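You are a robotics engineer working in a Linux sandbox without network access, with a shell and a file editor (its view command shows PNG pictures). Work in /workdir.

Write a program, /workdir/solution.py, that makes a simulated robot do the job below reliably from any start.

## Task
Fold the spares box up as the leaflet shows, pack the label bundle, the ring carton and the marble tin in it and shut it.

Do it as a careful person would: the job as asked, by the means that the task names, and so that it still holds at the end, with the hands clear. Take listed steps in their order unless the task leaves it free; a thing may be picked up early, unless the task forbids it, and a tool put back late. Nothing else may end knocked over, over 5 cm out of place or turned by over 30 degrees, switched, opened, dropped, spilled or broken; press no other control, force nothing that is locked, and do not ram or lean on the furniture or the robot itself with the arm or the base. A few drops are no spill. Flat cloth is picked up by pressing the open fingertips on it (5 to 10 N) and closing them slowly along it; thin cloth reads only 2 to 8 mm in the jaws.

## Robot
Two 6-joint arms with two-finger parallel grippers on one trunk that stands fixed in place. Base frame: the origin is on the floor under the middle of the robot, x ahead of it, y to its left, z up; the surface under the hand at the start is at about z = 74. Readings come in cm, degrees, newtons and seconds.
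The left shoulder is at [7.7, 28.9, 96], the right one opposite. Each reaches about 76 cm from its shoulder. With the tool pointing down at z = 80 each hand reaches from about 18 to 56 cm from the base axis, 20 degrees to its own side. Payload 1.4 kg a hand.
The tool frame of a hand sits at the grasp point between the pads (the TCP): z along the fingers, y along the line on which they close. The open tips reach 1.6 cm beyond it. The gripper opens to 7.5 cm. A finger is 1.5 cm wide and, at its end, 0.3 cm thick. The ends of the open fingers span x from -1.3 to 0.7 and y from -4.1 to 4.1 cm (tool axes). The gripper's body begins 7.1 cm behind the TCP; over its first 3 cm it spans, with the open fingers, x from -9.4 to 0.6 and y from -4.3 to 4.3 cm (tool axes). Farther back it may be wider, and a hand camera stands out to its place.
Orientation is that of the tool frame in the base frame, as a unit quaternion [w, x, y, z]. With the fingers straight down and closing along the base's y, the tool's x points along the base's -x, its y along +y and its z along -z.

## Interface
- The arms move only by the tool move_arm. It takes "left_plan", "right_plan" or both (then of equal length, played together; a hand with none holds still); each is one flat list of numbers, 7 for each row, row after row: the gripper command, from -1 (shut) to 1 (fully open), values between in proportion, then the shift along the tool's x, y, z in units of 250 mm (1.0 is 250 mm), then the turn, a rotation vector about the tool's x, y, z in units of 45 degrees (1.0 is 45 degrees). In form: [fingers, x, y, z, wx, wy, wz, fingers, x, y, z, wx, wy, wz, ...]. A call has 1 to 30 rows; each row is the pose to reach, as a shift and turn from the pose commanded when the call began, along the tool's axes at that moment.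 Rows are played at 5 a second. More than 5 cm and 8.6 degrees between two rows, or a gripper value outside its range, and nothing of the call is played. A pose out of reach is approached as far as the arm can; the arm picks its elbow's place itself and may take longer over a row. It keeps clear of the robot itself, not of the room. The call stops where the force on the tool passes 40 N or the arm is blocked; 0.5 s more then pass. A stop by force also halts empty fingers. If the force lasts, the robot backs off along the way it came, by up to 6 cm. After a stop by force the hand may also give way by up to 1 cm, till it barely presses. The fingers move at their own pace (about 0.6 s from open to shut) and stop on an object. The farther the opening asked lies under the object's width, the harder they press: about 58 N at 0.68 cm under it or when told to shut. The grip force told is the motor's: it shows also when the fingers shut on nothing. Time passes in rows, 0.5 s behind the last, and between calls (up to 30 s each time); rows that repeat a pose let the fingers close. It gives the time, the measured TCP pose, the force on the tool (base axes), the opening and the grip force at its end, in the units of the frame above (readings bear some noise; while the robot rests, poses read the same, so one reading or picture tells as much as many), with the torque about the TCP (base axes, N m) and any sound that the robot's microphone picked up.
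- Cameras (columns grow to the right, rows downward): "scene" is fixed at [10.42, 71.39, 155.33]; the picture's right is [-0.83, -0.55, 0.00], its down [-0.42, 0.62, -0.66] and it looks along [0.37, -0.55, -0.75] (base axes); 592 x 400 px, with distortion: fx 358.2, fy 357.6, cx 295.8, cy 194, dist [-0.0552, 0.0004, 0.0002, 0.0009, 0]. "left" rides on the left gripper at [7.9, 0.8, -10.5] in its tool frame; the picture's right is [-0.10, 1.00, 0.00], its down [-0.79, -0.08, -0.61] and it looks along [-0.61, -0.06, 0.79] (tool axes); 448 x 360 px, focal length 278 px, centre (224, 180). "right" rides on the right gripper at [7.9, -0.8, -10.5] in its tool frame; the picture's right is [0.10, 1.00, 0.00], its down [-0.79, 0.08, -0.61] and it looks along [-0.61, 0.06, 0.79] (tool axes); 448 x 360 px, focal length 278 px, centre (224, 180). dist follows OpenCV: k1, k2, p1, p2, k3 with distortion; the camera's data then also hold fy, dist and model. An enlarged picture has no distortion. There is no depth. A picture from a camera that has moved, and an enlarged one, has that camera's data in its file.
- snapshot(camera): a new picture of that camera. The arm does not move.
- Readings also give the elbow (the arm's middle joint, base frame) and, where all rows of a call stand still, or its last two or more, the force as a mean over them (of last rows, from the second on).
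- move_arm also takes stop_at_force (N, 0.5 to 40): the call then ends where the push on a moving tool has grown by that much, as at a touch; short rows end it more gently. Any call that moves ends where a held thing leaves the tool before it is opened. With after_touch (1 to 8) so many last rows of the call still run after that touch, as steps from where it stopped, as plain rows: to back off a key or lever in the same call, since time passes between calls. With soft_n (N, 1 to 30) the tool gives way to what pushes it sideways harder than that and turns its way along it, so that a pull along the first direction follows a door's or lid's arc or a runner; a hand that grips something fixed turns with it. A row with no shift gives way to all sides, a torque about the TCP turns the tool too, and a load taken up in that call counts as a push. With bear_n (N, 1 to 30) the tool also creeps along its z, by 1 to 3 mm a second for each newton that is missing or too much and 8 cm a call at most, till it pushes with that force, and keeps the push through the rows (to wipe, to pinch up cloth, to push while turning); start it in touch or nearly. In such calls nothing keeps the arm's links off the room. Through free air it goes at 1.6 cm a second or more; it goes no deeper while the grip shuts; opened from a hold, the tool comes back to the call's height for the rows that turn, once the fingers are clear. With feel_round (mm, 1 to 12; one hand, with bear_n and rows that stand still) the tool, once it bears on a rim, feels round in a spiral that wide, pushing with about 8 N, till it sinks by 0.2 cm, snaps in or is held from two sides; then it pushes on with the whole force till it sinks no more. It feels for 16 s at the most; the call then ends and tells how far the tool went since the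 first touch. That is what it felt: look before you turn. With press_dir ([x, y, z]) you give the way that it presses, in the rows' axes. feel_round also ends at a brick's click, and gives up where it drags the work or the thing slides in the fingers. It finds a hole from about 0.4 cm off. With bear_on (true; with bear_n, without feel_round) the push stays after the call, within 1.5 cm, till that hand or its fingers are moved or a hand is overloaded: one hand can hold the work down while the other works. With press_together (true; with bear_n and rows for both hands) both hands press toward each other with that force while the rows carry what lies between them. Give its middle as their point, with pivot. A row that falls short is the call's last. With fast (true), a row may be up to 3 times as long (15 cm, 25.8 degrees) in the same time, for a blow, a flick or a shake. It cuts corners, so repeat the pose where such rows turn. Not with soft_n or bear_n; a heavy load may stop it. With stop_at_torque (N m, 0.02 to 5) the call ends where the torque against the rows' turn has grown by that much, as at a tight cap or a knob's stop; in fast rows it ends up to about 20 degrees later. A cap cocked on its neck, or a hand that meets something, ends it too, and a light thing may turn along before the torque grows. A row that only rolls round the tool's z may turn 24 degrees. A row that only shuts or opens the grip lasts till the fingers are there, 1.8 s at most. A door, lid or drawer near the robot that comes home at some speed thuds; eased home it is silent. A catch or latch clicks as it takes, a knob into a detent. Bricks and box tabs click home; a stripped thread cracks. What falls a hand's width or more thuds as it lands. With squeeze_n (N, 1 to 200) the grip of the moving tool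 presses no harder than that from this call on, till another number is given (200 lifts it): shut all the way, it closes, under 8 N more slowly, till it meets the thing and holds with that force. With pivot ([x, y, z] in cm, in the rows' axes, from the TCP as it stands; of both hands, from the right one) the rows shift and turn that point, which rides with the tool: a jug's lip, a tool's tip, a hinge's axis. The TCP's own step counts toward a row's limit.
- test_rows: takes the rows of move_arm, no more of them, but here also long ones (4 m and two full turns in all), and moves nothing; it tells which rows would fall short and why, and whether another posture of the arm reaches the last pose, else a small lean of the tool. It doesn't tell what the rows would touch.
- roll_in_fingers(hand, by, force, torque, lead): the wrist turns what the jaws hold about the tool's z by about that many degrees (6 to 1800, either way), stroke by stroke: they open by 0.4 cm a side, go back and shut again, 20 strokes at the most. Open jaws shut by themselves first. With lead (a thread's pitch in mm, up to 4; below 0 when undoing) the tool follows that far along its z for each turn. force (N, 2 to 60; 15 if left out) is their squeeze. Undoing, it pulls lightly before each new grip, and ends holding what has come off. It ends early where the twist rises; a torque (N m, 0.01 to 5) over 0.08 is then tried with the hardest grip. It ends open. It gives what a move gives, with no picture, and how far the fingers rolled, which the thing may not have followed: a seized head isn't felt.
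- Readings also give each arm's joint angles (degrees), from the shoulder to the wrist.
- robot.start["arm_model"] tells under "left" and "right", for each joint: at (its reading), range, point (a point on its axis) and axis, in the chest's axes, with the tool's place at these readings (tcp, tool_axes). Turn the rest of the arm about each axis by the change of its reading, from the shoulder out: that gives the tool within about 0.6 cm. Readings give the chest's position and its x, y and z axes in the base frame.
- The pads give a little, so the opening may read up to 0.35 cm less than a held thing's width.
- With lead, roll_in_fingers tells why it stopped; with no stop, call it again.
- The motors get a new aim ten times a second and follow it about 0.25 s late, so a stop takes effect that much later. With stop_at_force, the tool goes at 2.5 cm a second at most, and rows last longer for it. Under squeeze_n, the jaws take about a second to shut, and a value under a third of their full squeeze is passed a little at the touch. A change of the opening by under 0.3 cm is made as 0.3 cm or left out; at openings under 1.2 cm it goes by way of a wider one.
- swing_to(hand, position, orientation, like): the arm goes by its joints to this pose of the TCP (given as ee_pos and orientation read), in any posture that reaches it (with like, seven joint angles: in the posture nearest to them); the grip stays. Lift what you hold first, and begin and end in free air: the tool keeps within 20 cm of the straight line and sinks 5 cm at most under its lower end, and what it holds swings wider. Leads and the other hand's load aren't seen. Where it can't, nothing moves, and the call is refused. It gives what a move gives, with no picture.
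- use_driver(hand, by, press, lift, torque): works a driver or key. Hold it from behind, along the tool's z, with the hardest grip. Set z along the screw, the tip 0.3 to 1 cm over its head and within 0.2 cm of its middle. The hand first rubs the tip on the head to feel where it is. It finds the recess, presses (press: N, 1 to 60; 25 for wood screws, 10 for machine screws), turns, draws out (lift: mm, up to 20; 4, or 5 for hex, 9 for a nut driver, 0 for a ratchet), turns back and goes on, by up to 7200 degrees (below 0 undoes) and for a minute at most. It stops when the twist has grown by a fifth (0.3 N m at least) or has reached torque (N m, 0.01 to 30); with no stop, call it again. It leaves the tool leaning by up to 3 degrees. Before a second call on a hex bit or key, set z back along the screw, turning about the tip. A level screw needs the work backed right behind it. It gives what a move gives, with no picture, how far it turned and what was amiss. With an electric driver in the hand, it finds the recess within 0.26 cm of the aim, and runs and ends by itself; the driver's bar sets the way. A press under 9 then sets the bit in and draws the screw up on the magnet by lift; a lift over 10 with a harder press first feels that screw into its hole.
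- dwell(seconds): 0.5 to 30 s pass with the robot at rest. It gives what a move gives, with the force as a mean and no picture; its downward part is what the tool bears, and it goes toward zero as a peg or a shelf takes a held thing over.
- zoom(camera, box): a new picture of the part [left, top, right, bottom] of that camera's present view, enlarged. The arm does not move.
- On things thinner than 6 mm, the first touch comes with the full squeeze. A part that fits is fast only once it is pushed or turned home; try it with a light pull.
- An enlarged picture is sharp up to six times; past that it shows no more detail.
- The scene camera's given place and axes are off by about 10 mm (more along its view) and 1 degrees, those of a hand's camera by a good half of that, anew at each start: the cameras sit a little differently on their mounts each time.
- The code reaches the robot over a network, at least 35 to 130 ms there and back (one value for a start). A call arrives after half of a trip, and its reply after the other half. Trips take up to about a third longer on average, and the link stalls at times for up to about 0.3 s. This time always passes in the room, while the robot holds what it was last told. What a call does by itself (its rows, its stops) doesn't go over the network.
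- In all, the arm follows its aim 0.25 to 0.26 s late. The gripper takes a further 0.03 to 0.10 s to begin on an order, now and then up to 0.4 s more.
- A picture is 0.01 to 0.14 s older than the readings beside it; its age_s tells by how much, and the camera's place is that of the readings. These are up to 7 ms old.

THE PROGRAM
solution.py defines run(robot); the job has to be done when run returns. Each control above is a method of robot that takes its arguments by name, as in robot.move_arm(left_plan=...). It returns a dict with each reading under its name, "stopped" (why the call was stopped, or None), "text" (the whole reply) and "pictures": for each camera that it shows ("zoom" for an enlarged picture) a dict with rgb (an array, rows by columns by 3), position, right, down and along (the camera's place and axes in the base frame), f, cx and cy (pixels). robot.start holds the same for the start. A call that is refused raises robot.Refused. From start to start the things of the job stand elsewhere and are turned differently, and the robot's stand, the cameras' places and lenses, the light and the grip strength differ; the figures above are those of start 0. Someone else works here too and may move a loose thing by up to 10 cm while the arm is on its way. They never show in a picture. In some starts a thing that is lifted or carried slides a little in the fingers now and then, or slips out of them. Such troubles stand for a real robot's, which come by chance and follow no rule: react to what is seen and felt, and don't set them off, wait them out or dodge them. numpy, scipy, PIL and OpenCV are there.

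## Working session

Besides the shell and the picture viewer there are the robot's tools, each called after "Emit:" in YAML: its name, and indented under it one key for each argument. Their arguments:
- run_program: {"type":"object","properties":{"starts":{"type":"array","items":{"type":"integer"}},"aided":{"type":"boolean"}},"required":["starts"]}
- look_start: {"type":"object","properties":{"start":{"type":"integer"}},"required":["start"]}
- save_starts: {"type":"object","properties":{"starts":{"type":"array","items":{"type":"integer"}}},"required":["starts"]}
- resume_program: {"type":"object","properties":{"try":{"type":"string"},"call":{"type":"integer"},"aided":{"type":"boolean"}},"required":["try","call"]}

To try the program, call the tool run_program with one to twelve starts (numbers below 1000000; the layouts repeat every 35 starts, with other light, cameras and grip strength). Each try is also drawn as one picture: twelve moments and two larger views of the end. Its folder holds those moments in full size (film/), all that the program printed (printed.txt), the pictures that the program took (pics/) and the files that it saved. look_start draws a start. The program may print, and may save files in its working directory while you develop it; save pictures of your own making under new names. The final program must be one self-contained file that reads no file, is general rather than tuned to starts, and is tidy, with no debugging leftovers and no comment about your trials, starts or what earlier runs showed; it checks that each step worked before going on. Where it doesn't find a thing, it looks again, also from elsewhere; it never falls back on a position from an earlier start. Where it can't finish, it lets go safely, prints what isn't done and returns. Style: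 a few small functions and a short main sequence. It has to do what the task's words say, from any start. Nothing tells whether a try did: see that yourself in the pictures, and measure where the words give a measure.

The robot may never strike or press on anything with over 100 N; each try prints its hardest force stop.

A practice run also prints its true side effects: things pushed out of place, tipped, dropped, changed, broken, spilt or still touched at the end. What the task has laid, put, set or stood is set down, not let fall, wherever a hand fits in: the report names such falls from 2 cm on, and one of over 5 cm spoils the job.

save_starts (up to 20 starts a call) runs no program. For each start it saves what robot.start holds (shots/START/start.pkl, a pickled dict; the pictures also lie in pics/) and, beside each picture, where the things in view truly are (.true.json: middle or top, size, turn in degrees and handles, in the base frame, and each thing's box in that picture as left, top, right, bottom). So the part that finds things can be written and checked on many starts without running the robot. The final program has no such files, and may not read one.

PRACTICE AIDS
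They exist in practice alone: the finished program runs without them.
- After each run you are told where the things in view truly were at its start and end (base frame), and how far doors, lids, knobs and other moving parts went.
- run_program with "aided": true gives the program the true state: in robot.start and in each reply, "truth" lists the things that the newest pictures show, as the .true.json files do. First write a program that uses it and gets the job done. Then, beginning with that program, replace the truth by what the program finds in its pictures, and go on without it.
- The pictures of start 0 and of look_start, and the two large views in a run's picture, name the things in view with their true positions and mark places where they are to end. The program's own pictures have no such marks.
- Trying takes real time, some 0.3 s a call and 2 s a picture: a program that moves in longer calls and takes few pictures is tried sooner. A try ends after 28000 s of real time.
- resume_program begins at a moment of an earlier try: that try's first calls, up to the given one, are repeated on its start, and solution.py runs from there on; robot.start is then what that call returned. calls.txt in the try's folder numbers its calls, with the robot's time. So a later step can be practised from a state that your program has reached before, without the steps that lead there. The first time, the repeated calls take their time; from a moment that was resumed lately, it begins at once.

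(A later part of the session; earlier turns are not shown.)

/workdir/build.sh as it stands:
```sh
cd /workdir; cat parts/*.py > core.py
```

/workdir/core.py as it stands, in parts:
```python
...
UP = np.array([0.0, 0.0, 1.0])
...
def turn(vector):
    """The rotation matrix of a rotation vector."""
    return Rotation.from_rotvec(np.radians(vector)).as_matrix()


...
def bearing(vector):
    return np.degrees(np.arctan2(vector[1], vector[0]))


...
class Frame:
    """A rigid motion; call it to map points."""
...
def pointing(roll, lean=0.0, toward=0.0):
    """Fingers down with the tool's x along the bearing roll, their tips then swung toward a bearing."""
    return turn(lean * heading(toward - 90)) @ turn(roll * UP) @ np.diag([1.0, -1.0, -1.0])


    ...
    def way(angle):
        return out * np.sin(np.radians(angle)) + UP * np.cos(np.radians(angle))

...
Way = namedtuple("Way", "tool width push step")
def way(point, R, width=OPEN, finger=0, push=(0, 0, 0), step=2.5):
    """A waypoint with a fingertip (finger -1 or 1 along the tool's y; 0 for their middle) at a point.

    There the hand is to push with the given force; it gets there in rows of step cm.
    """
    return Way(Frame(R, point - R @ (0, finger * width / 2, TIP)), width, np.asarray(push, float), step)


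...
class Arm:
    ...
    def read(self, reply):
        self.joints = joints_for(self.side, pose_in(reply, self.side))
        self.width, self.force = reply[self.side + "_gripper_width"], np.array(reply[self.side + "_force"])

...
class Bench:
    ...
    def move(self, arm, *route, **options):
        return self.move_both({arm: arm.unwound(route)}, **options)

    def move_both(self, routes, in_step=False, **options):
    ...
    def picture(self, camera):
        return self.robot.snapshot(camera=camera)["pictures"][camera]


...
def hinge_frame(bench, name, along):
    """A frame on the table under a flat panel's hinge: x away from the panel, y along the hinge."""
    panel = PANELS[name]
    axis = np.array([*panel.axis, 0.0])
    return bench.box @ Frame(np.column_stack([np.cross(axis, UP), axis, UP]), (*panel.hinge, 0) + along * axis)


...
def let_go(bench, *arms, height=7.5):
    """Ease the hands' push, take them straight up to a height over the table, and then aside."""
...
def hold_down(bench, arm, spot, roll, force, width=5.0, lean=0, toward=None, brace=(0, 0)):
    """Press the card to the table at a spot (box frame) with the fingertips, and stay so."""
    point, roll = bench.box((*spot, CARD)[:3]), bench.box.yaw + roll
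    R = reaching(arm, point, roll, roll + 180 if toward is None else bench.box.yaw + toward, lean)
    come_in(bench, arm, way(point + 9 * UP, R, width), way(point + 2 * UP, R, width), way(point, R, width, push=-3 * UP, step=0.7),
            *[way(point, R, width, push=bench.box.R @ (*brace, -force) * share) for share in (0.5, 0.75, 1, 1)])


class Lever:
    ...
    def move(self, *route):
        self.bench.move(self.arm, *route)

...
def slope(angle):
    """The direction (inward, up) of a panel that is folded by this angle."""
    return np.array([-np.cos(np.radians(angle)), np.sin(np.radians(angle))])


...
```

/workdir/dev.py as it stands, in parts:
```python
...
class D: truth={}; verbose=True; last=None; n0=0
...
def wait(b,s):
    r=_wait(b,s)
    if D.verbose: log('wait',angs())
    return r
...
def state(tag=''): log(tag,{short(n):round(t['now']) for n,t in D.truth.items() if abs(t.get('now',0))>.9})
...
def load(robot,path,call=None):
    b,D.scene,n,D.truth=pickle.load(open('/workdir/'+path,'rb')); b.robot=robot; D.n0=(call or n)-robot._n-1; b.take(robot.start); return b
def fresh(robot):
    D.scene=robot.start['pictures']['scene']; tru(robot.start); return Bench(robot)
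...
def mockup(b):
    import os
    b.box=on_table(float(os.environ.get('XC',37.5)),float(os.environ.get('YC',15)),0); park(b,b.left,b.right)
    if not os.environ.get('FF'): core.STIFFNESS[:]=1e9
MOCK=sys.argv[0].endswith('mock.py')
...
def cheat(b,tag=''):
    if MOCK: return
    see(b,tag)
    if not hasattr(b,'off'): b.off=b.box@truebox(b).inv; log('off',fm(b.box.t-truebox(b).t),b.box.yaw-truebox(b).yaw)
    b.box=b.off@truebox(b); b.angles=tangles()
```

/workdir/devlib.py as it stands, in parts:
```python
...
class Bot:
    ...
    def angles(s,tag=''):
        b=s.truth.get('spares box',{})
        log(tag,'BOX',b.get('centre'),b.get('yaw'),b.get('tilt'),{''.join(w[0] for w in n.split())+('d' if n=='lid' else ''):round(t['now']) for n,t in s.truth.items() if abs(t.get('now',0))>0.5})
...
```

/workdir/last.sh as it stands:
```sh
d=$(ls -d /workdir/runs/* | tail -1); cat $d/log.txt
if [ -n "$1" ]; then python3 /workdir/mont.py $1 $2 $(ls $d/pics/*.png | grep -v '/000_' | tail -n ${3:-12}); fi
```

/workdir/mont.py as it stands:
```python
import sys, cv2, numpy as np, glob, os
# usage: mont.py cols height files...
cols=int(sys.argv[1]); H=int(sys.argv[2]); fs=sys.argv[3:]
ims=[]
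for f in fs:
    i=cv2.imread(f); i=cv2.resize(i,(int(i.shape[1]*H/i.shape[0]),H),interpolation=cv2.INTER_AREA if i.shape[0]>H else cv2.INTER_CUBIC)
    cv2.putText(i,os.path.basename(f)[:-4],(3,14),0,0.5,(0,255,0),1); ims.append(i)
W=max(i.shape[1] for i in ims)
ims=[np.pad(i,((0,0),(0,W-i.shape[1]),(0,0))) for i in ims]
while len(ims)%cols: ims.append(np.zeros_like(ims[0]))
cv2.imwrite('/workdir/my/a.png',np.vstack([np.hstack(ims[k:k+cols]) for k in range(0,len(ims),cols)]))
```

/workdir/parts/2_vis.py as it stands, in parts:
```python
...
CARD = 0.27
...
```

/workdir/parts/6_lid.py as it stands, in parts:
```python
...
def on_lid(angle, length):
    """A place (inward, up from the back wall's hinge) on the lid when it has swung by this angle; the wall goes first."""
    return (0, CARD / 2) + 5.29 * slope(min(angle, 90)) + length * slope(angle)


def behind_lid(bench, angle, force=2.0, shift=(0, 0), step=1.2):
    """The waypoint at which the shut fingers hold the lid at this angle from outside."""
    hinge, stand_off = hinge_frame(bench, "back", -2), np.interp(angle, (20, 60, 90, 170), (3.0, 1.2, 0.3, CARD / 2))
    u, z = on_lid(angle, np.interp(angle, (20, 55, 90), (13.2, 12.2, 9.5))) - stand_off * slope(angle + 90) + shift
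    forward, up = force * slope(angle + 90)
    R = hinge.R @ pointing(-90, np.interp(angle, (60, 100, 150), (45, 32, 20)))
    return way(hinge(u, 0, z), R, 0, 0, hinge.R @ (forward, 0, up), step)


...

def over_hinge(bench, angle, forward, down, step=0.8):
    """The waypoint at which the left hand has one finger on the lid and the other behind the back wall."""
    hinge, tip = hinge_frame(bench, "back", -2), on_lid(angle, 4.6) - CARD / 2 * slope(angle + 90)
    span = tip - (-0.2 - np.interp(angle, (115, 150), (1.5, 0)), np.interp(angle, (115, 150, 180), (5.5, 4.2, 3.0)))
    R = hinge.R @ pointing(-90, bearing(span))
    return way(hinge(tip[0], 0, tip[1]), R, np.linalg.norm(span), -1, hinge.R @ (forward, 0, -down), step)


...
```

```bash
cd /workdir; ./last.sh 4 300 16
```

```text
246 run l 5.0,18.8,9.8 e0.2,0.2,0.6 F0,-0,-2 w2.9 [38.7,4.9 -1] rlw=98 wt=90 fw=90 iw=89 rbe=84 rfe=90 llw=95 lbe=82
see  
see  [38.8,5.3 -1] lf=55 ls=89
see  [39.0,2.6 -10] 
CK ears 283
284 raise_lid l -2.0,29.8,5.3 e-0.0,-0.1,0.6 F-0,0,2 w7.5 
285 come_in r 2.1,-1.6,0.0 e-0.9,-0.6,-0.3 F-2,-3,19 w0.0 rs=89
286 meet_edge l -1.6,26.4,1.9 e0.4,0.2,-0.3 F0,1,2 w7.5 
287 meet_edge l -1.9,25.0,2.3 e0.1,-1.0,0.3 F1,3,1 w7.5 
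288 meet_edge l -1.8,24.8,2.1 e0.2,-0.1,0.4 F2,7,0 w7.5 
289 pry l -1.8,22.8,9.3 e0.2,-1.0,1.0 F1,3,-2 w7.5 ld=12
290 pry l -2.0,19.9,12.9 e0.0,-1.3,0.6 F-0,2,-2 w7.5 ld=15 bw=26
291 pry l -2.0,16.4,15.8 e-0.0,-1.4,0.2 F1,1,-2 w7.5 ld=19 bw=37
292 pry l -1.8,24.9,10.9 e0.2,0.1,0.6 F-4,-2,0 w7.5 [39.1,2.6 -10] ld=6 bw=14
293 raise_lid l -1.7,26.6,2.0 e0.3,-0.0,0.6 F4,2,-2 w0.0 ld=5 bw=11
294 raise_lid l -1.7,20.3,13.6 e0.3,-0.2,1.1 F3,2,-1 w0.0 ld=17 bw=37
296 raise_lid l -2.5,7.6,15.7 e-0.5,-0.6,0.8 F4,2,-0 w0.0 bw=81 rbe=89
298 raise_lid l -2.3,6.0,15.1 e-0.3,0.1,0.4 F-4,3,1 w0.0 ld=13 lf=34 bw=89
300 raise_lid l 3.2,30.4,17.8 e5.2,2.6,-1.6 F1,-1,-1 w0.0 lf=44 rbe=85 bw=34 lbe=84 ld=5
301 let_go r 5.1,-15.9,9.9 e0.2,-0.2,0.3 F4,1,1 w0.0 
see  
 {'bw': 34, 'ls': 89, 'fw': 90, 'lbe': 84, 'wt': 90, 'rs': 89, 'lfe': 90, 'iw': 89, 'rbe': 85, 'rfe': 90, 'ld': 5, 'llw': 95, 'rlw': 98, 'lf': 44}
CK raised 302
303 come_in r 10.1,-3.7,4.8 e-0.4,-0.5,-0.7 F1,-1,12 w0.0 
304 shut_lid l -2.4,6.0,15.3 e-0.4,-0.5,0.5 F-1,0,-1 w0.0 [39.1,2.6 -9] ld=12 rbe=90 bw=90
306 shut_lid l -2.3,8.0,7.8 e-0.3,0.2,0.2 F1,2,3 w5.5 [39.0,2.5 -9] ld=19 lbe=90
308 shut_lid l -2.4,7.1,6.9 e-0.4,0.4,0.1 F2,4,0 w5.8 [38.1,1.3 -2] ld=21
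310 shut_lid l -2.3,6.9,6.1 e-0.3,0.6,-0.2 F-0,3,3 w5.5 [37.7,0.5 3] ld=18
312 shut_lid r 1.9,-5.8,15.0 e-0.1,-0.3,0.4 F0,-0,2 w4.0 [36.4,-5.5 -8] ld=9 bw=59 lbe=87 rbe=87
314 shut_lid l -2.1,6.0,6.0 e-0.1,-0.1,-0.1 F-2,0,1 w5.5 r 1.8,-5.7,12.4 e-0.2,-0.4,-0.3 F-1,0,0 w4.0 [36.4,-5.6 -8] 
316 shut_lid l -2.1,5.7,6.1 e-0.1,-0.3,0.1 F-1,1,1 w5.5 r 2.0,-5.1,11.6 e0.0,0.1,-0.2 F-0,-2,2 w4.0 bw=60
318 shut_lid l -2.1,5.7,6.1 e-0.1,-0.3,0.2 F-2,1,0 w5.5 r 2.2,-4.3,11.5 e0.2,0.5,0.3 F-1,-1,0 w4.0 
320 shut_lid l -2.2,5.0,6.2 e-0.2,-1.0,0.3 F-0,1,0 w5.5 r 1.8,-3.7,11.1 e-0.2,0.8,0.6 F-3,-2,1 w4.0 [36.1,-6.2 -8] 
322 shut_lid l -2.3,4.4,6.4 e-0.3,-1.4,0.9 F1,1,-1 w5.5 r 2.3,-3.3,10.2 e0.3,1.6,1.4 F-0,1,1 w4.0 [35.9,-6.4 -9 T1] bw=62
324 shut_lid l -2.3,4.6,5.8 e-0.3,-1.2,0.6 F-3,-0,0 w5.5 r 2.0,-3.7,8.4 e-0.0,1.4,1.2 F0,1,2 w4.0 [35.9,-6.6 -10] 
326 shut_lid l -2.2,6.0,4.5 e-0.2,0.3,-0.5 F-1,-1,1 w5.5 r 2.0,-7.5,13.4 e0.0,-0.1,0.5 F-0,0,-1 w4.0 bw=58
328 shut_lid r 1.9,-3.4,11.2 e-0.1,0.0,0.3 F-3,-3,-0 w0.0 
329 shut_lid l -2.3,5.8,4.5 e-0.3,0.1,-0.3 F-1,1,0 w5.5 r 1.4,-5.3,7.1 e-0.6,-0.9,-0.7 F1,0,3 w0.0 
331 shut_lid l -2.4,5.4,4.4 e-0.4,-0.3,-0.1 F-1,1,0 w5.5 r 1.3,-5.4,5.6 e-0.7,-0.8,-0.8 F-1,-0,2 w0.0 [35.9,-6.7 -11] bw=60
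333 shut_lid l -2.5,5.4,4.2 e-0.5,-0.3,-0.1 F-2,1,0 w5.5 r 1.0,-5.8,4.2 e-1.0,-1.2,-1.1 F-0,1,2 w0.0 
335 shut_lid l -2.4,5.5,4.2 e-0.4,-0.2,-0.1 F-3,1,-0 w5.5 r 1.2,-5.8,4.1 e-0.8,-1.2,-1.0 F-0,-1,-0 w0.0 
337 shut_lid r 2.0,-4.4,9.2 e-0.0,-0.2,0.4 F1,-1,-1 w0.0 
339 shut_lid l -1.9,7.4,6.8 e0.5,-0.1,0.7 F4,-1,-1 w5.5 [35.9,-6.8 -11] bw=58
341 let_go l -2.8,13.2,14.4 e0.1,0.2,0.4 F3,0,0 w5.5 r 4.6,-16.2,14.5 e0.4,-0.2,0.5 F4,1,1 w0.0 [36.0,-6.9 -12] ld=7 rbe=86 bw=47
see  
wait 
see  
 {'bw': 47, 'ls': 89, 'fw': 90, 'lbe': 87, 'wt': 90, 'rs': 89, 'lfe': 90, 'iw': 89, 'rbe': 86, 'rfe': 90, 'ld': 7, 'llw': 95, 'rlw': 98, 'lf': 44}
```

View /workdir/my/a.png

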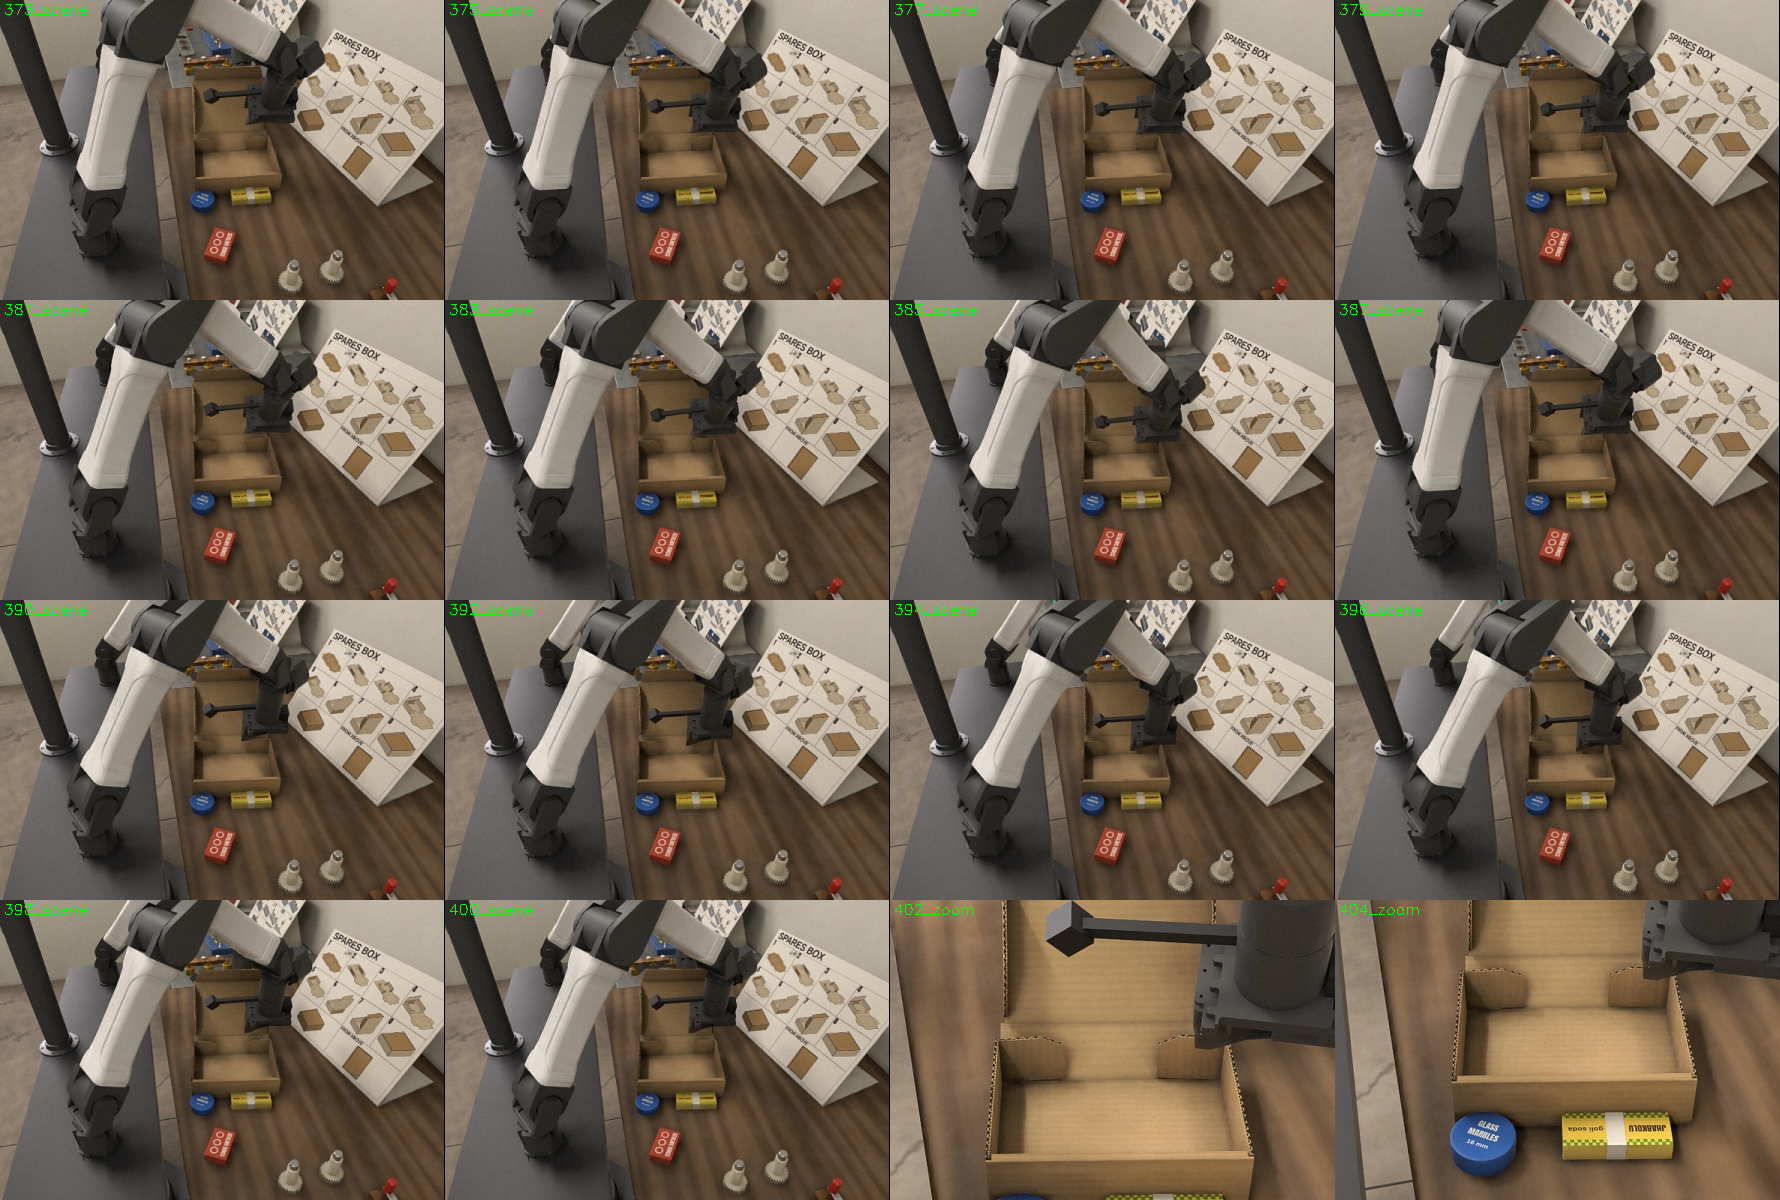

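```bash
cd /workdir; python3 - <<'E'
s=open('parts/6_lid.py').read()
i=s.index('def over_hinge')
s=s[:i]+'''def astride(bench, angle, flap, force=0.0, gap=0.0, rise=0.0, step=0.8):
    """The waypoint at which the right hand has one finger on the lid and the other on its flap, at these angles."""
    hinge, inward = hinge_frame(bench, "back", 0), slope(angle + flap + 90)
    tip = on_lid(angle, 14.73) + 3.0 * slope(angle + flap) - (CARD / 2 + gap) * inward + (0, rise)
    span = on_lid(angle, np.interp(flap, (55, 105), (12.5, 10.8))) - CARD / 2 * slope(angle + 90) + (0, rise) - tip
    R = hinge.R @ pointing(-90, bearing(span * (-1, 1)), 180)
    forward, up = -force * slope(angle) - (0, 1.5 * (rise == 0))
    return way(hinge(tip[0], 0, tip[1]), R, np.linalg.norm(span), -1, hinge.R @ (forward, 0, up), step)


def backing(bench, force, shift=(0, 0), step=0.8):
    """The waypoint at which the left hand's shut fingers hold the back wall upright."""
    hinge = hinge_frame(bench, "back", 0)
    return way(hinge(shift[0] - 0.45, 0, 4.2 + shift[1]), hinge.R @ pointing(-90, 32), 0, 0, hinge.R @ (force, 0, -0.5 * force), step)


def pressing(bench, angle, force, step=0.8):
    hinge, (u, z) = hinge_frame(bench, "back", 0), on_lid(angle, 12.3) + (0, CARD / 2)
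    return way(hinge(u, 0, z), hinge.R @ pointing(-90, 5, 180), 5.5, 1, -force * UP, step)


def shut_lid(bench):
    left, right = bench.left, bench.right
    hold_down(bench, right, (10.5, -3.2, 5.45), 180, 10, 0, 43, 90)
    bench.move(left, behind_lid(bench, 40, 0, (-5, 5), 3), behind_lid(bench, 40, 0, (-3, 0), 2), *[behind_lid(bench, angle) for angle in range(40, 101, 10)])
    bench.picture("scene")
    bench.move(left, *[behind_lid(bench, angle) for angle in (110, 120, 130, 138)])
    bench.picture("scene")
    here = right.tool
    bench.move(right, Way(here, 0, np.zeros(3), 0.5), Way(Frame(t=bench.box.R @ (1, -3, 3)) @ here, 0, np.zeros(3), 1),
               Way(Frame(t=bench.box.R @ (0, -10, 8)) @ here, 0, np.zeros(3), 2))
    bench.move(left, *[behind_lid(bench, angle) for angle in (146, 152)])
    bench.picture("scene")
    bench.move(right, astride(bench, 150, 50, 0, 1, 4, 2), astride(bench, 150, 50, 0, 0.5, 0.5), astride(bench, 156, 50, 0, 0.3))
    bench.picture("scene")
    bench.move(left, behind_lid(bench, 152, 0, (-1, 1.5)), backing(bench, 0, (-3, 4), 1.5), backing(bench, 0, (-3, 0.5), 1.5), backing(bench, 1))
    bench.picture("scene")
    for angle, flap, force in ((156, 65, 2), (156, 80, 4), (157, 92, 5.5), (159, 104, 7), (163, 104, 7), (167, 102, 6)):
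        bench.move_both({left: [backing(bench, force + 1)] * 2, right: [astride(bench, angle, flap, force)] * 2}, in_step=True)
        bench.picture("scene")
    bench.move_both({left: [backing(bench, 3)] * 2, right: [astride(bench, 167, 90, 0, 0.5), pressing(bench, 168, 2)]}, in_step=True)
    bench.picture("scene")
    for angle, force in ((173, 4), (178, 6), (181, 8), (182, 12)):
        bench.move_both({left: [backing(bench, 3)] * 2, right: [pressing(bench, angle, force)] * 2}, in_step=True)
        bench.picture("scene")
    bench.move_both({left: [backing(bench, 0), backing(bench, 0, (-2, 0))], right: [pressing(bench, 182, 8)] * 2}, in_step=True)
    bench.picture("scene")
    bench.move(right, pressing(bench, 180, 0), pressing(bench, 172, 0))
    bench.picture("scene")
    let_go(bench, left, right, height=14)
'''
s=s.replace("(13.2, 12.2, 9.5))) - stand_off","(13.2, 12.2, 9.0))) - stand_off").replace("(45, 32, 20)","(45, 32, 30)").replace('hinge, stand_off = hinge_frame(bench, "back", -2)','hinge, stand_off = hinge_frame(bench, "back", 0)')
open('parts/6_lid.py','w').write(s)
E
sh build.sh
cat > solution.py <<'E'
import sys; sys.path.insert(0,'/workdir')
from dev import *
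@guard
def run(robot):
    if MOCK: b=fresh(robot); mockup(b)
    else: b=load(robot,'runs/086_start17/ck_raised.pkl'); D.now=D.truth
    shut_lid(b); cheat(b); b.wait(25); cheat(b); state()
E
FF=1 GAP=2.0 YC=3 XC=38 python3 mock.py 17 | tail -20; tail -3 tmp/log.txt; grep -n "" runs/086_start17/calls.txt | sed -n '298,308p' | cut -c1-120; sed -n 1,40p parts/2_vis.py
```

```text
call 10 limit right 1.0 10 [41.  0. 91.] [41. 58. 34. 87. 99. 42.]
call 10 hands -1.7 10 wrist body
call 12 hands 1.5 0 wrist wrist
start 17 calls 41
40 let_go l 0.1,13.2,14.0 e0.0,-0.0,0.0 F0,0,-0 w0.0 r 0.0,-16.9,14.0 e0.0,0.0,0.0 F1,1,-0 w5.5 
wait 
 {}
298:298 682.0 s snapshot
299:299 683.4 s move_arm
300:300 683.5 s snapshot
301:301 688.7 s move_arm
302:302 692.1 s move_arm
303:303 692.2 s zoom
304:304 698.4 s move_arm
305:305 704.2 s move_arm
306:306 704.3 s snapshot
307:307 706.9 s move_arm
308:308 707.0 s snapshot
# ---------------------------------------------------------------- the box's shape

CARD = 0.27
Panel = namedtuple("Panel", "parent hinge axis corners")


def both(corners):
    """Complete the corners of a panel that is symmetric about the box's middle line."""
    return corners + [(-x, y) for x, y in reversed(corners)]


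def box_panels():
    """The blank's panels in flat box coordinates, each after its parent; -1 is the near side."""
    panels = {
        "floor": Panel(None, (0, 0), (1, 0), both([(10.15, -7.9), (10.15, 7.9)])),
        "front": Panel("floor", (0, -7.9), (-1, 0), both([(10.2, -13.23), (10.2, -7.9)])),
        "top": Panel("front", (0, -13.23), (-1, 0), both([(9.95, -13.92), (9.95, -13.23)])),
        "inner": Panel("top", (0, -13.92), (-1, 0), both(
            [(3.9, -19.1), (4.1, -19.4), (7.1, -19.4), (7.3, -19.1), (9.7, -19.1), (9.93, -13.92)])),
        "back": Panel("floor", (0, 7.9), (1, 0), both([(10.1, 7.9), (10.1, 13.19)])),
        "lid": Panel("back", (0, 13.19), (1, 0), both([(9.7, 13.19), (9.7, 27.92)])),
        "flap": Panel("lid", (0, 27.92), (1, 0), both([(9.3, 27.92), (8.3, 32.35)])),
    }
    ear = [(10.4, 7.57), (15.3, 7.57), (15.3, 11.5), (14.3, 13.45), (10.4, 13.45)]
    wing = [(9.7, 13.7), (11.3, 14.6), (12.8, 16.3), (14.15, 18.6), (14.15, 25.4), (9.7, 27.2)]
    for s in (-1, 1):
        side = [(10.15, -7.57), (15.45, -7.57), (15.45, 7.57), (10.15, 7.57)]
        panels["side", s] = Panel("floor", (s * 10.15, 0), (0, -s), [(s * x, y) for x, y in side][::s])
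        panels["wing", s] = Panel("lid", (s * 9.7, 0), (0, -s), [(s * x, y) for x, y in wing][::s])
        for e in (-1, 1):
            panels["ear", s, e] = Panel(("side", s), (0, e * 7.57), (e, 0), [(s * x, e * y) for x, y in ear][::s * e])
    return panels


PANELS = box_panels()


def folded(angles):
    """For each panel, the frame that takes its flat coordinates to where these hinge angles put it."""
    frames = {None: Frame()}
```

```bash
cd /workdir; cat mock.py; cat coll.py; cat tmp/log.txt | head -14
```

```text
"""kinematic stand-in for the robot: checks reach, row sizes, hand-hand, hand-chest and hand-table clearance"""
import sys,pickle,json,os,glob,importlib.util,numpy as np
from scipy.spatial.transform import Rotation as Rot
sys.path.insert(0,'/workdir')
from kin import *; import coll
class Refused(Exception): pass
class Mock:
    Refused=Refused
    def __init__(s,n,start=None):
        s.start=start or pickle.load(open(f'/workdir/shots/{n}/start.pkl','rb')); s.pics=pickle.load(open(f'/workdir/shots/{n}/start.pkl','rb'))['pictures']
        T={}
        for f in glob.glob(f'/workdir/shots/{n}/pics/*.true.json'):
            t=json.load(open(f)); T.update({x['name']:x for x in (t if isinstance(t,list) else t['things'])})
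        s.start['truth']=list(T.values()); s._n=0; s.P={}; s.w={}
        for h in BASE:
            q=s.start[h+'_orientation']; s.P[h]=(np.array(s.start[h+'_ee_pos']),Rot.from_quat([*q[1:],q[0]]).as_matrix()); s.w[h]=s.start[h+'_gripper_width']
    def reply(s):
        r={k:v for k,v in s.start.items()}; r['text']=''; r['stopped']=None
        for h in BASE:
            q=Rot.from_matrix(s.P[h][1]).as_quat(); r[h+'_ee_pos']=list(s.P[h][0]); r[h+'_orientation']=[q[3],*q[:3]]; r[h+'_gripper_width']=s.w[h]
        return r
    def move_arm(s,left_plan=None,right_plan=None,**kw):
        s._n+=1; pl={h:np.reshape(v,(-1,7)) for h,v in (('left',left_plan),('right',right_plan)) if v is not None}
        P0=dict(s.P); bad={}
        def note(k,v,*a):
            if k not in bad or v<bad[k][0]: bad[k]=(round(float(v),1),*a)
        n=len(next(iter(pl.values())))
        for i in range(n):
            for h,v in pl.items():
                p0,R0=P0[h]; p=p0+R0@v[i,1:4]*25; R=R0@Rot.from_rotvec(v[i,4:]*np.pi/4).as_matrix()
                if np.linalg.norm(p-s.P[h][0])>5.001 or np.degrees(Rot.from_matrix(s.P[h][1].T@R).magnitude())>8.6: note('STEP '+h,-1,i)
                s.P[h]=(p,R); s.w[h]=(v[i,0]+1)*3.75
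                m=margin(h,p,R)
                if m<2: note('limit '+h,m,i,np.round(p,0),None if ik(h,p,R) is None else ik(h,p,R).round())
            if i%2 and i<n-1: continue
            A={h:coll.parts(h,*s.P[h],s.w[h]) for h in BASE}
            d=coll.dist(A['left'],A['right'],bool(os.environ.get('FF')))
            if d[0]<float(os.environ.get("GAP",1.2)): note('hands',d[0],i,*d[1:])
            for h in pl:
                for k,X in A[h].items():
                    if k[0]!='f' or k=='fore':
                        if X[:,2].min()<75.5 and not os.environ.get("FF"): note('table '+h,X[:,2].min()-74,i,k)
                    Y=X[(abs(X[:,1])<42)&(X[:,2]>83)&(X[:,2]<93)]
                    if len(Y) and Y[:,0].min()<16.2 and k!='fore': note('chest '+h,Y[:,0].min(),i,k,Y[Y[:,0].argmin()].round())
        for k,v in bad.items(): print('call',s._n,k,*v)
        return s.reply()
    def snapshot(s,camera): s._n+=1; r=s.reply(); r['pictures']={camera:s.pics[camera]}; return r
    def zoom(s,camera,box): return s.snapshot(camera)
    def dwell(s,seconds): s._n+=1; return s.reply()
if __name__=='__main__':
    os.makedirs('/workdir/tmp',exist_ok=True); os.chdir('/workdir/tmp')
    for n in sys.argv[1:]:
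        sp=importlib.util.spec_from_file_location('solution','/workdir/solution.py'); m=importlib.util.module_from_spec(sp); sp.loader.exec_module(m)
        r=Mock(int(n)); m.run(r); print('start',n,'calls',r._n)
import numpy as np
from kin import *
from scipy.spatial import cKDTree
def _box(x,y,z,d=0.7):
    g=[np.linspace(a,b,max(2,int((b-a)/d)+2)) for a,b in (x,y,z)]
    return np.stack(np.meshgrid(*g),-1).reshape(-1,3)
def _cyl(a,b,r,d=0.8):
    a,b=np.array(a,float),np.array(b,float); z=(b-a)/np.linalg.norm(b-a); x=np.cross(z,[0.3,0.5,0.81]); x/=np.linalg.norm(x); y=np.cross(z,x)
    t=np.linspace(0,2*np.pi,int(6.3*r/d)+3,endpoint=False); s=np.linspace(0,1,int(np.linalg.norm(b-a)/d)+2)
    return (a+s[:,None,None]*(b-a)+r*(np.cos(t)[None,:,None]*x+np.sin(t)[None,:,None]*y)).reshape(-1,3)
H=[0,1,2.5,4.5,6,7,7.6]; XB=[-.7,-1.9,-3.2,-5,-7,-9.6,-9.6]; TH=[.25,.42,.7,1.5,2.1,2.4,2.4]
def finger(w,s):
    P=[]
    for h in np.linspace(0,7.6,20):
        xs=np.linspace(np.interp(h,H,XB),0.6,int((0.6-np.interp(h,H,XB))/0.5)+2)
        for y in (0,np.interp(h,H,TH)): P+=[(x,s*(w/2+y),1.6-h) for x in xs]
    return np.array(P)
_c={}
def hand(w):
    w=round(w*4)/4
    if w not in _c: _c[w]=dict(fp=finger(w,1),fm=finger(w,-1),body=np.vstack([_box((-9.5,.6),(-4.3,4.3),(-8.7,-7.1)),_box((-9.6,.6),(-2.4-w/2,2.4+w/2),(-7.1,-6)),_cyl((-4.43,0,-8.7),(-4.43,0,-18.5),2.9),_box((-9.5,-7.3),(-1.7,1.7),(-11,-8.7))]),
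        cam=np.vstack([_box((7.2,10.2),(-2,2),(-13.4,-10.4)),_cyl((-1.5,0,-12),(8,0,-12),.5)]))
    return _c[w]
def parts(h,p,R,w):
    out={k:v@R.T+p for k,v in hand(w).items()}
    q=ik(h,p,R)
    if q is not None:
        _,_,ax,pt=fk(h,q); n=-np.cross(ax[1],(pt[4]-pt[3])/L3)
        out['wrist']=np.vstack([_cyl(pt[4]+2*n,pt[4]+8*n,3.1),_cyl(pt[3]-3.5*ax[1],pt[3]+3.5*ax[1],3.3),_cyl(pt[3],pt[4]+5*n,3.2),_cyl(pt[3],pt[3]+3*n,3.2)])
        out['fore']=_cyl(pt[2]+[0,0,2],pt[3],4.4,1.5)
    return out
ARM=('wrist','fore'); PAD=2.0
def dist(A,B,arm=False):
    best=(99,)
    for k,a in A.items():
        t=cKDTree(a)
        for l,b in B.items():
            if arm and not (k in ARM or l in ARM): continue
            d=t.query(b,distance_upper_bound=best[0]+PAD+.1)[0].min()-PAD*(k in ARM or l in ARM)
            if d<best[0]: best=(d,k,l)
    return best
def split(h,p,R,w):
    P=parts(h,p,R,w); return np.vstack([v for k,v in P.items() if k not in ARM]),np.vstack([v for k,v in P.items() if k in ARM])
def trees(L):
    return [cKDTree(np.unique((np.vstack([x[i] for x in L])/.5).round(),axis=0)*.5) for i in (0,1)]
def gap(T,X,top=6,arm=False):
    return min(top,*[T[i].query(X[j][::3],distance_upper_bound=top+PAD)[0].min()-PAD*(i or j) for i in (0,1) for j in (0,1) if i or j or not arm])
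1 park l -7.0,36.0,17.0 e0.0,0.0,0.0 F0,0,-0 w7.5 r -7.0,-37.0,17.0 e0.0,-0.0,0.0 F1,1,-0 w7.5 [37.7,15.2 -9] 
2 come_in r 10.5,-3.2,5.5 e0.0,0.0,0.0 F1,1,-0 w0.0 
3 shut_lid l 0.0,6.6,14.3 e0.0,-0.0,0.0 F0,0,-0 w0.0 
5 shut_lid l 0.0,1.3,11.6 e0.0,-0.0,0.0 F0,0,-0 w0.0 
7 shut_lid r 10.5,-13.2,13.5 e0.0,0.0,0.0 F1,1,-0 w0.0 
8 shut_lid l 0.0,0.0,9.8 e0.0,-0.0,0.0 F0,0,-0 w0.0 
10 shut_lid r 0.0,-6.0,10.6 e0.0,0.0,0.0 F1,1,-0 w5.0 
12 shut_lid l 0.0,8.3,4.2 e0.0,-0.0,0.0 F0,0,-0 w0.0 
14 shut_lid l 0.0,8.3,4.2 e0.0,-0.0,0.0 F0,0,-0 w0.0 r 0.0,-5.5,10.0 e0.0,0.0,0.0 F1,1,-0 w4.8 
16 shut_lid l 0.0,8.3,4.2 e0.0,-0.0,0.0 F0,0,-0 w0.0 r 0.0,-5.0,9.6 e0.0,0.0,0.0 F1,1,-0 w4.8 
18 shut_lid l 0.0,8.3,4.2 e0.0,-0.0,0.0 F0,0,-0 w0.0 r 0.0,-4.6,9.2 e0.0,0.0,0.0 F1,1,-0 w4.7 
20 shut_lid l 0.0,8.3,4.2 e0.0,-0.0,0.0 F0,0,-0 w0.0 r 0.0,-4.3,8.6 e0.0,0.0,0.0 F1,1,-0 w4.5 
22 shut_lid l 0.0,8.3,4.2 e0.0,-0.0,0.0 F0,0,-0 w0.0 r 0.0,-4.4,7.7 e0.0,0.0,0.0 F1,1,-0 w4.5 
24 shut_lid l 0.0,8.3,4.2 e0.0,-0.0,0.0 F0,0,-0 w0.0 r 0.0,-4.7,6.9 e0.0,0.0,0.0 F1,1,-0 w4.6 
```

```bash
cd /workdir; python3 - <<'E'
s=open('parts/6_lid.py').read()
s=s.replace("R = hinge.R @ pointing(-90, bearing(span * (-1, 1)), 180)","R = hinge.R @ turn((0, bearing(span * (-1, 1)), 0)) @ pointing(-90, 20, 90)")
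s=s.replace("hinge.R @ pointing(-90, 5, 180), 5.5","hinge.R @ turn((0, 5, 0)) @ pointing(-90, 20, 90), 5.5")
s=s.replace("(45, 32, 30)","(45, 32, 38)").replace("pointing(-90, 32), 0, 0","pointing(-90, 38), 0, 0")
open('parts/6_lid.py','w').write(s)
E
sh build.sh; FF=1 GAP=3.0 YC=3 XC=38 python3 mock.py 17 | tail -20; python3 -c "
from core import *
print(turn((0,30,0))@pointing(-90,20,90))"
```

```text
call 10 hands 0.2 10 wrist wrist
start 17 calls 41
[[-1.71010072e-01 -8.66025404e-01 -4.69846310e-01]
 [-9.39692621e-01 -2.08653677e-16  3.42020143e-01]
 [-2.96198133e-01  5.00000000e-01 -8.13797681e-01]]
```

```bash
cd /workdir; python3 - <<'E'
s=open('parts/6_lid.py').read()
s=s.replace("astride(bench, 150, 50, 0, 1, 4, 2), astride(bench, 150, 50, 0, 0.5, 0.5)","astride(bench, 150, 50, 0, 1, (6, 1.5), 2), astride(bench, 150, 50, 0, 1, (1, 1.5), 1.5)")
s=s.replace("rise=0.0, step=0.8","shift=(0, 0), step=0.8").replace("(CARD / 2 + gap) * inward + (0, rise)","(CARD / 2 + gap) * inward + shift").replace("slope(angle + 90) + (0, rise) - tip","slope(angle + 90) + shift - tip").replace("(rise == 0)","(shift == (0, 0))")
s=s.replace("(13.2, 12.2, 9.0))) - stand_off","(13.2, 12.2, 9.0))) - np.interp(angle, (135, 150), (0, 1.5)) * slope(angle) - stand_off")
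open('parts/6_lid.py','w').write(s)
E
sh build.sh; FF=1 GAP=4.0 YC=3 XC=38 python3 mock.py 17 | tail -20
```

```text
call 10 hands 2.0 14 fore wrist
start 17 calls 41
```

Emit:
resume_program:
  try: "runs/086_start17"
  call: 303
  aided: true

```text
start 17: the program ran to its end; ended at 768 s after 42 calls; force stops 0; side effects: none; picture: runs/087_start17/film.png
truly, at the start (base frame, cm): spares box middle [37.7, 15.2, 74.1], turned -9.0 degrees; label bundle middle [38.2, -11.5, 74.9], turned -142.0 degrees; spares box inside top [37.8, 15.3, 74.3], turned -9.0 degrees; ring carton middle [27.7, -28.0, 75.0], turned -120.0 degrees; marble tin middle [27.5, -10.7, 75.0], turned -42.0 degrees; spares box back wall middle [39.4, 25.6, 74.1], turned to 0.0 degrees (shut 90.0, open 0.0); spares box left side middle [25.1, 17.2, 74.1], turned to 0.0 degrees (shut 90.0, open 0.0); spares box front wall middle [36.1, 4.7, 74.1], turned to -0.0 degrees (shut 90.0, open 0.0); spares box left back ear middle [26.7, 27.5, 74.1], turned to 0.0 degrees (shut 90.0, open 0.0); spares box wall top middle [35.6, 1.8, 74.1], turned to -0.0 degrees (shut 90.0, open 0.0); spares box right side middle [50.4, 13.2, 74.1], turned to 0.0 degrees (shut 90.0, open 0.0); spares box left front ear middle [23.4, 6.8, 74.1], turned to -0.0 degrees (shut 90.0, open 0.0); spares box inner wall middle [35.1, -1.1, 74.1], turned to 0.0 degrees (shut 90.0, open 0.0); spares box right back ear middle [52.0, 23.6, 74.1], turned to 0.0 degrees (shut 90.0, open 0.0); spares box right front ear middle [48.7, 2.8, 74.1], turned to -0.0 degrees (shut 90.0, open 0.0); spares box lid middle [40.9, 35.6, 74.1], turned to 0.0 degrees (shut 90.0, open 0.0)
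truly, at the end (base frame, cm): spares box middle [38.8, 1.0, 74.2], turned -8.0 degrees; label bundle middle [38.2, -11.6, 74.9], turned -143.0 degrees; ring carton middle [27.7, -28.0, 75.0], turned -120.0 degrees; marble tin middle [27.5, -10.8, 75.0], turned -42.0 degrees; spares box wall top middle [37.7, -6.5, 79.5], turned to 90.1 degrees (shut 90.0, open 0.0); spares box back wall middle [39.9, 9.0, 76.8], turned to 87.8 degrees (shut 90.0, open 0.0); spares box front wall middle [37.7, -6.8, 76.8], turned to 89.5 degrees (shut 90.0, open 0.0); spares box lid flap middle [37.8, -5.7, 76.6], turned to 85.0 degrees (shut 90.0, open 0.0); spares box left back ear middle [32.7, 9.6, 76.8], turned to 89.5 degrees (shut 90.0, open 0.0); spares box lid middle [38.9, 1.7, 79.1], turned to 94.8 degrees (shut 90.0, open 0.0); spares box left lid wing middle [29.4, 2.9, 77.1], turned to 94.8 degrees (shut 90.0, open 0.0); spares box right lid wing middle [48.2, 0.2, 77.1], turned to 97.6 degrees (shut 90.0, open 0.0); spares box right side middle [48.8, -0.4, 76.8], turned to 89.7 degrees (shut 90.0, open 0.0); spares box left side middle [28.7, 2.5, 76.8], turned to 89.7 degrees (shut 90.0, open 0.0); spindle gear middle [38.9, -38.5, 77.5], turned -90.0 degrees; spindle gear middle [47.4, -38.5, 77.5], turned -90.0 degrees
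truly, parts that move: spares box back wall turns from 90 (shut) to 0 (open) degrees: 0 at the start, 0 to 90.5 on the way, 87.8 at the end; spares box left side turns from 90 (shut) to 0 (open) degrees: 0 at the start, 0 to 89.7 on the way, 89.7 at the end; spares box front wall turns from 90 (shut) to 0 (open) degrees: -0 at the start, -0 to 89.5 on the way, 89.5 at the end; spares box left back ear turns from 90 (shut) to 0 (open) degrees: 0 at the start, 0 to 120.7 on the way, 89.5 at the end; spares box wall top turns from 90 (shut) to 0 (open) degrees: -0 at the start, -0 to 90.1 on the way, 90.1 at the end; spares box right side turns from 90 (shut) to 0 (open) degrees: 0 at the start, 0 to 89.7 on the way, 89.7 at the end; spares box left front ear turns from 90 (shut) to 0 (open) degrees: -0 at the start, -0 to -0 on the way, -0 at the end; spares box inner wall turns from 90 (shut) to 0 (open) degrees: 0 at the start, 0 to 0 on the way, 0 at the end
```

```bash
cd /workdir; ./last.sh 4 300 16
```

```text
302 come_in r 10.1,-3.7,4.8 e-0.4,-0.5,-0.7 F2,-1,12 w0.0 [39.1,2.6 -10] rs=89 lf=44 wt=90 fw=90 rbe=85 ld=5 rlw=98 bw=34 llw=95 ls=89
303 shut_lid l -0.3,6.0,14.9 e-0.3,-0.6,0.5 F-0,2,-2 w0.0 [39.1,2.6 -9] ld=12 rbe=90 bw=90 lbe=90
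305 shut_lid l -0.5,1.5,11.8 e-0.5,-0.1,0.4 F0,1,2 w0.0 ld=44
307 shut_lid r 10.2,-13.8,13.2 e0.1,-0.1,0.4 F4,0,-0 w0.0 
308 shut_lid l -0.4,1.1,9.7 e-0.4,-0.2,0.6 F0,0,3 w0.0 ld=58
310 shut_lid r -0.2,-6.5,10.7 e-0.2,-0.5,0.2 F2,4,1 w5.0 [39.0,2.5 -10] ld=65
312 shut_lid l -0.1,8.0,4.7 e-0.1,-0.3,0.5 F-1,-0,1 w0.0 lf=46
314 shut_lid l -0.1,7.9,4.6 e-0.1,-0.4,0.4 F-3,1,-0 w0.0 r -0.5,-5.8,10.0 e-0.5,-0.3,-0.0 F3,2,1 w5.0 lf=65
316 shut_lid l -0.2,7.8,4.4 e-0.2,-0.5,0.2 F-3,2,1 w0.0 r -0.6,-5.2,9.4 e-0.6,-0.2,-0.2 F2,1,0 w4.8 lf=78 ld=68
318 shut_lid l -0.2,7.8,4.4 e-0.2,-0.5,0.2 F-4,3,2 w0.0 r -0.6,-4.8,9.0 e-0.6,-0.1,-0.2 F2,-1,0 w4.8 lf=92 ld=69
320 shut_lid l -0.2,7.8,4.4 e-0.2,-0.6,0.2 F-3,4,4 w0.0 r -0.7,-4.4,8.5 e-0.7,-0.1,-0.1 F2,-2,1 w4.5 lf=104 ld=71
322 shut_lid l -0.2,7.8,4.4 e-0.2,-0.6,0.2 F-1,5,3 w0.0 r -0.7,-4.3,7.6 e-0.7,0.1,-0.1 F1,-3,2 w4.5 lf=110 ld=74
324 shut_lid l -0.2,7.8,4.4 e-0.2,-0.5,0.2 F-3,4,2 w0.0 r -0.7,-4.6,7.0 e-0.7,0.1,0.1 F-1,-2,3 w4.5 lf=108 ld=78
326 shut_lid l -0.2,8.0,4.3 e-0.2,-0.4,0.1 F-2,0,1 w0.0 r -0.1,-6.9,8.0 e-0.1,-0.0,0.1 F-1,-2,0 w5.4 [38.9,1.2 -8] lf=93 bw=86 ld=79
  pic [38.9,1.1 -8] 
328 shut_lid l -0.2,7.9,4.4 e-0.2,-0.4,0.2 F-3,-0,0 w0.0 r -0.2,-7.5,6.5 e-0.2,-0.4,-0.3 F1,0,4 w5.4 [38.8,1.1 -8] lf=92 ld=86
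330 shut_lid l -0.1,7.9,4.4 e-0.1,-0.4,0.2 F-1,-0,1 w0.0 r -0.3,-7.7,5.2 e-0.3,-0.6,-0.6 F1,0,2 w5.4 [38.8,1.0 -8] bw=88 lf=87 ld=93
332 shut_lid l -0.1,7.9,4.4 e-0.1,-0.4,0.2 F-3,-1,0 w0.0 r -0.3,-7.7,4.7 e-0.3,-0.5,-0.4 F-1,-0,5 w5.4 lf=85 ld=95
334 shut_lid l -0.1,8.0,4.4 e-0.1,-0.4,0.2 F-2,-1,1 w0.0 r -0.4,-7.7,4.6 e-0.4,-0.5,-0.2 F-1,-1,10 w5.4 
336 shut_lid l 0.0,10.6,4.4 e0.0,0.2,0.2 F-2,-1,1 w0.0 r -0.3,-7.6,4.7 e-0.3,-0.5,-0.2 F-1,-2,8 w5.4 
338 shut_lid r 0.0,-7.3,7.4 e0.0,-0.2,0.3 F-0,-0,-2 w5.4 
340 let_go l -0.2,13.4,14.4 e0.2,0.2,0.4 F4,1,-0 w0.0 r 2.2,-17.5,14.4 e0.3,-0.5,0.4 F2,1,1 w5.4 
see  
wait 
see  
 {'bw': 88, 'ls': 90, 'fw': 90, 'lbe': 90, 'wt': 90, 'rs': 90, 'lfe': 90, 'iw': 89, 'rbe': 90, 'rfe': 90, 'ld': 95, 'llw': 95, 'rlw': 98, 'lf': 85}
```

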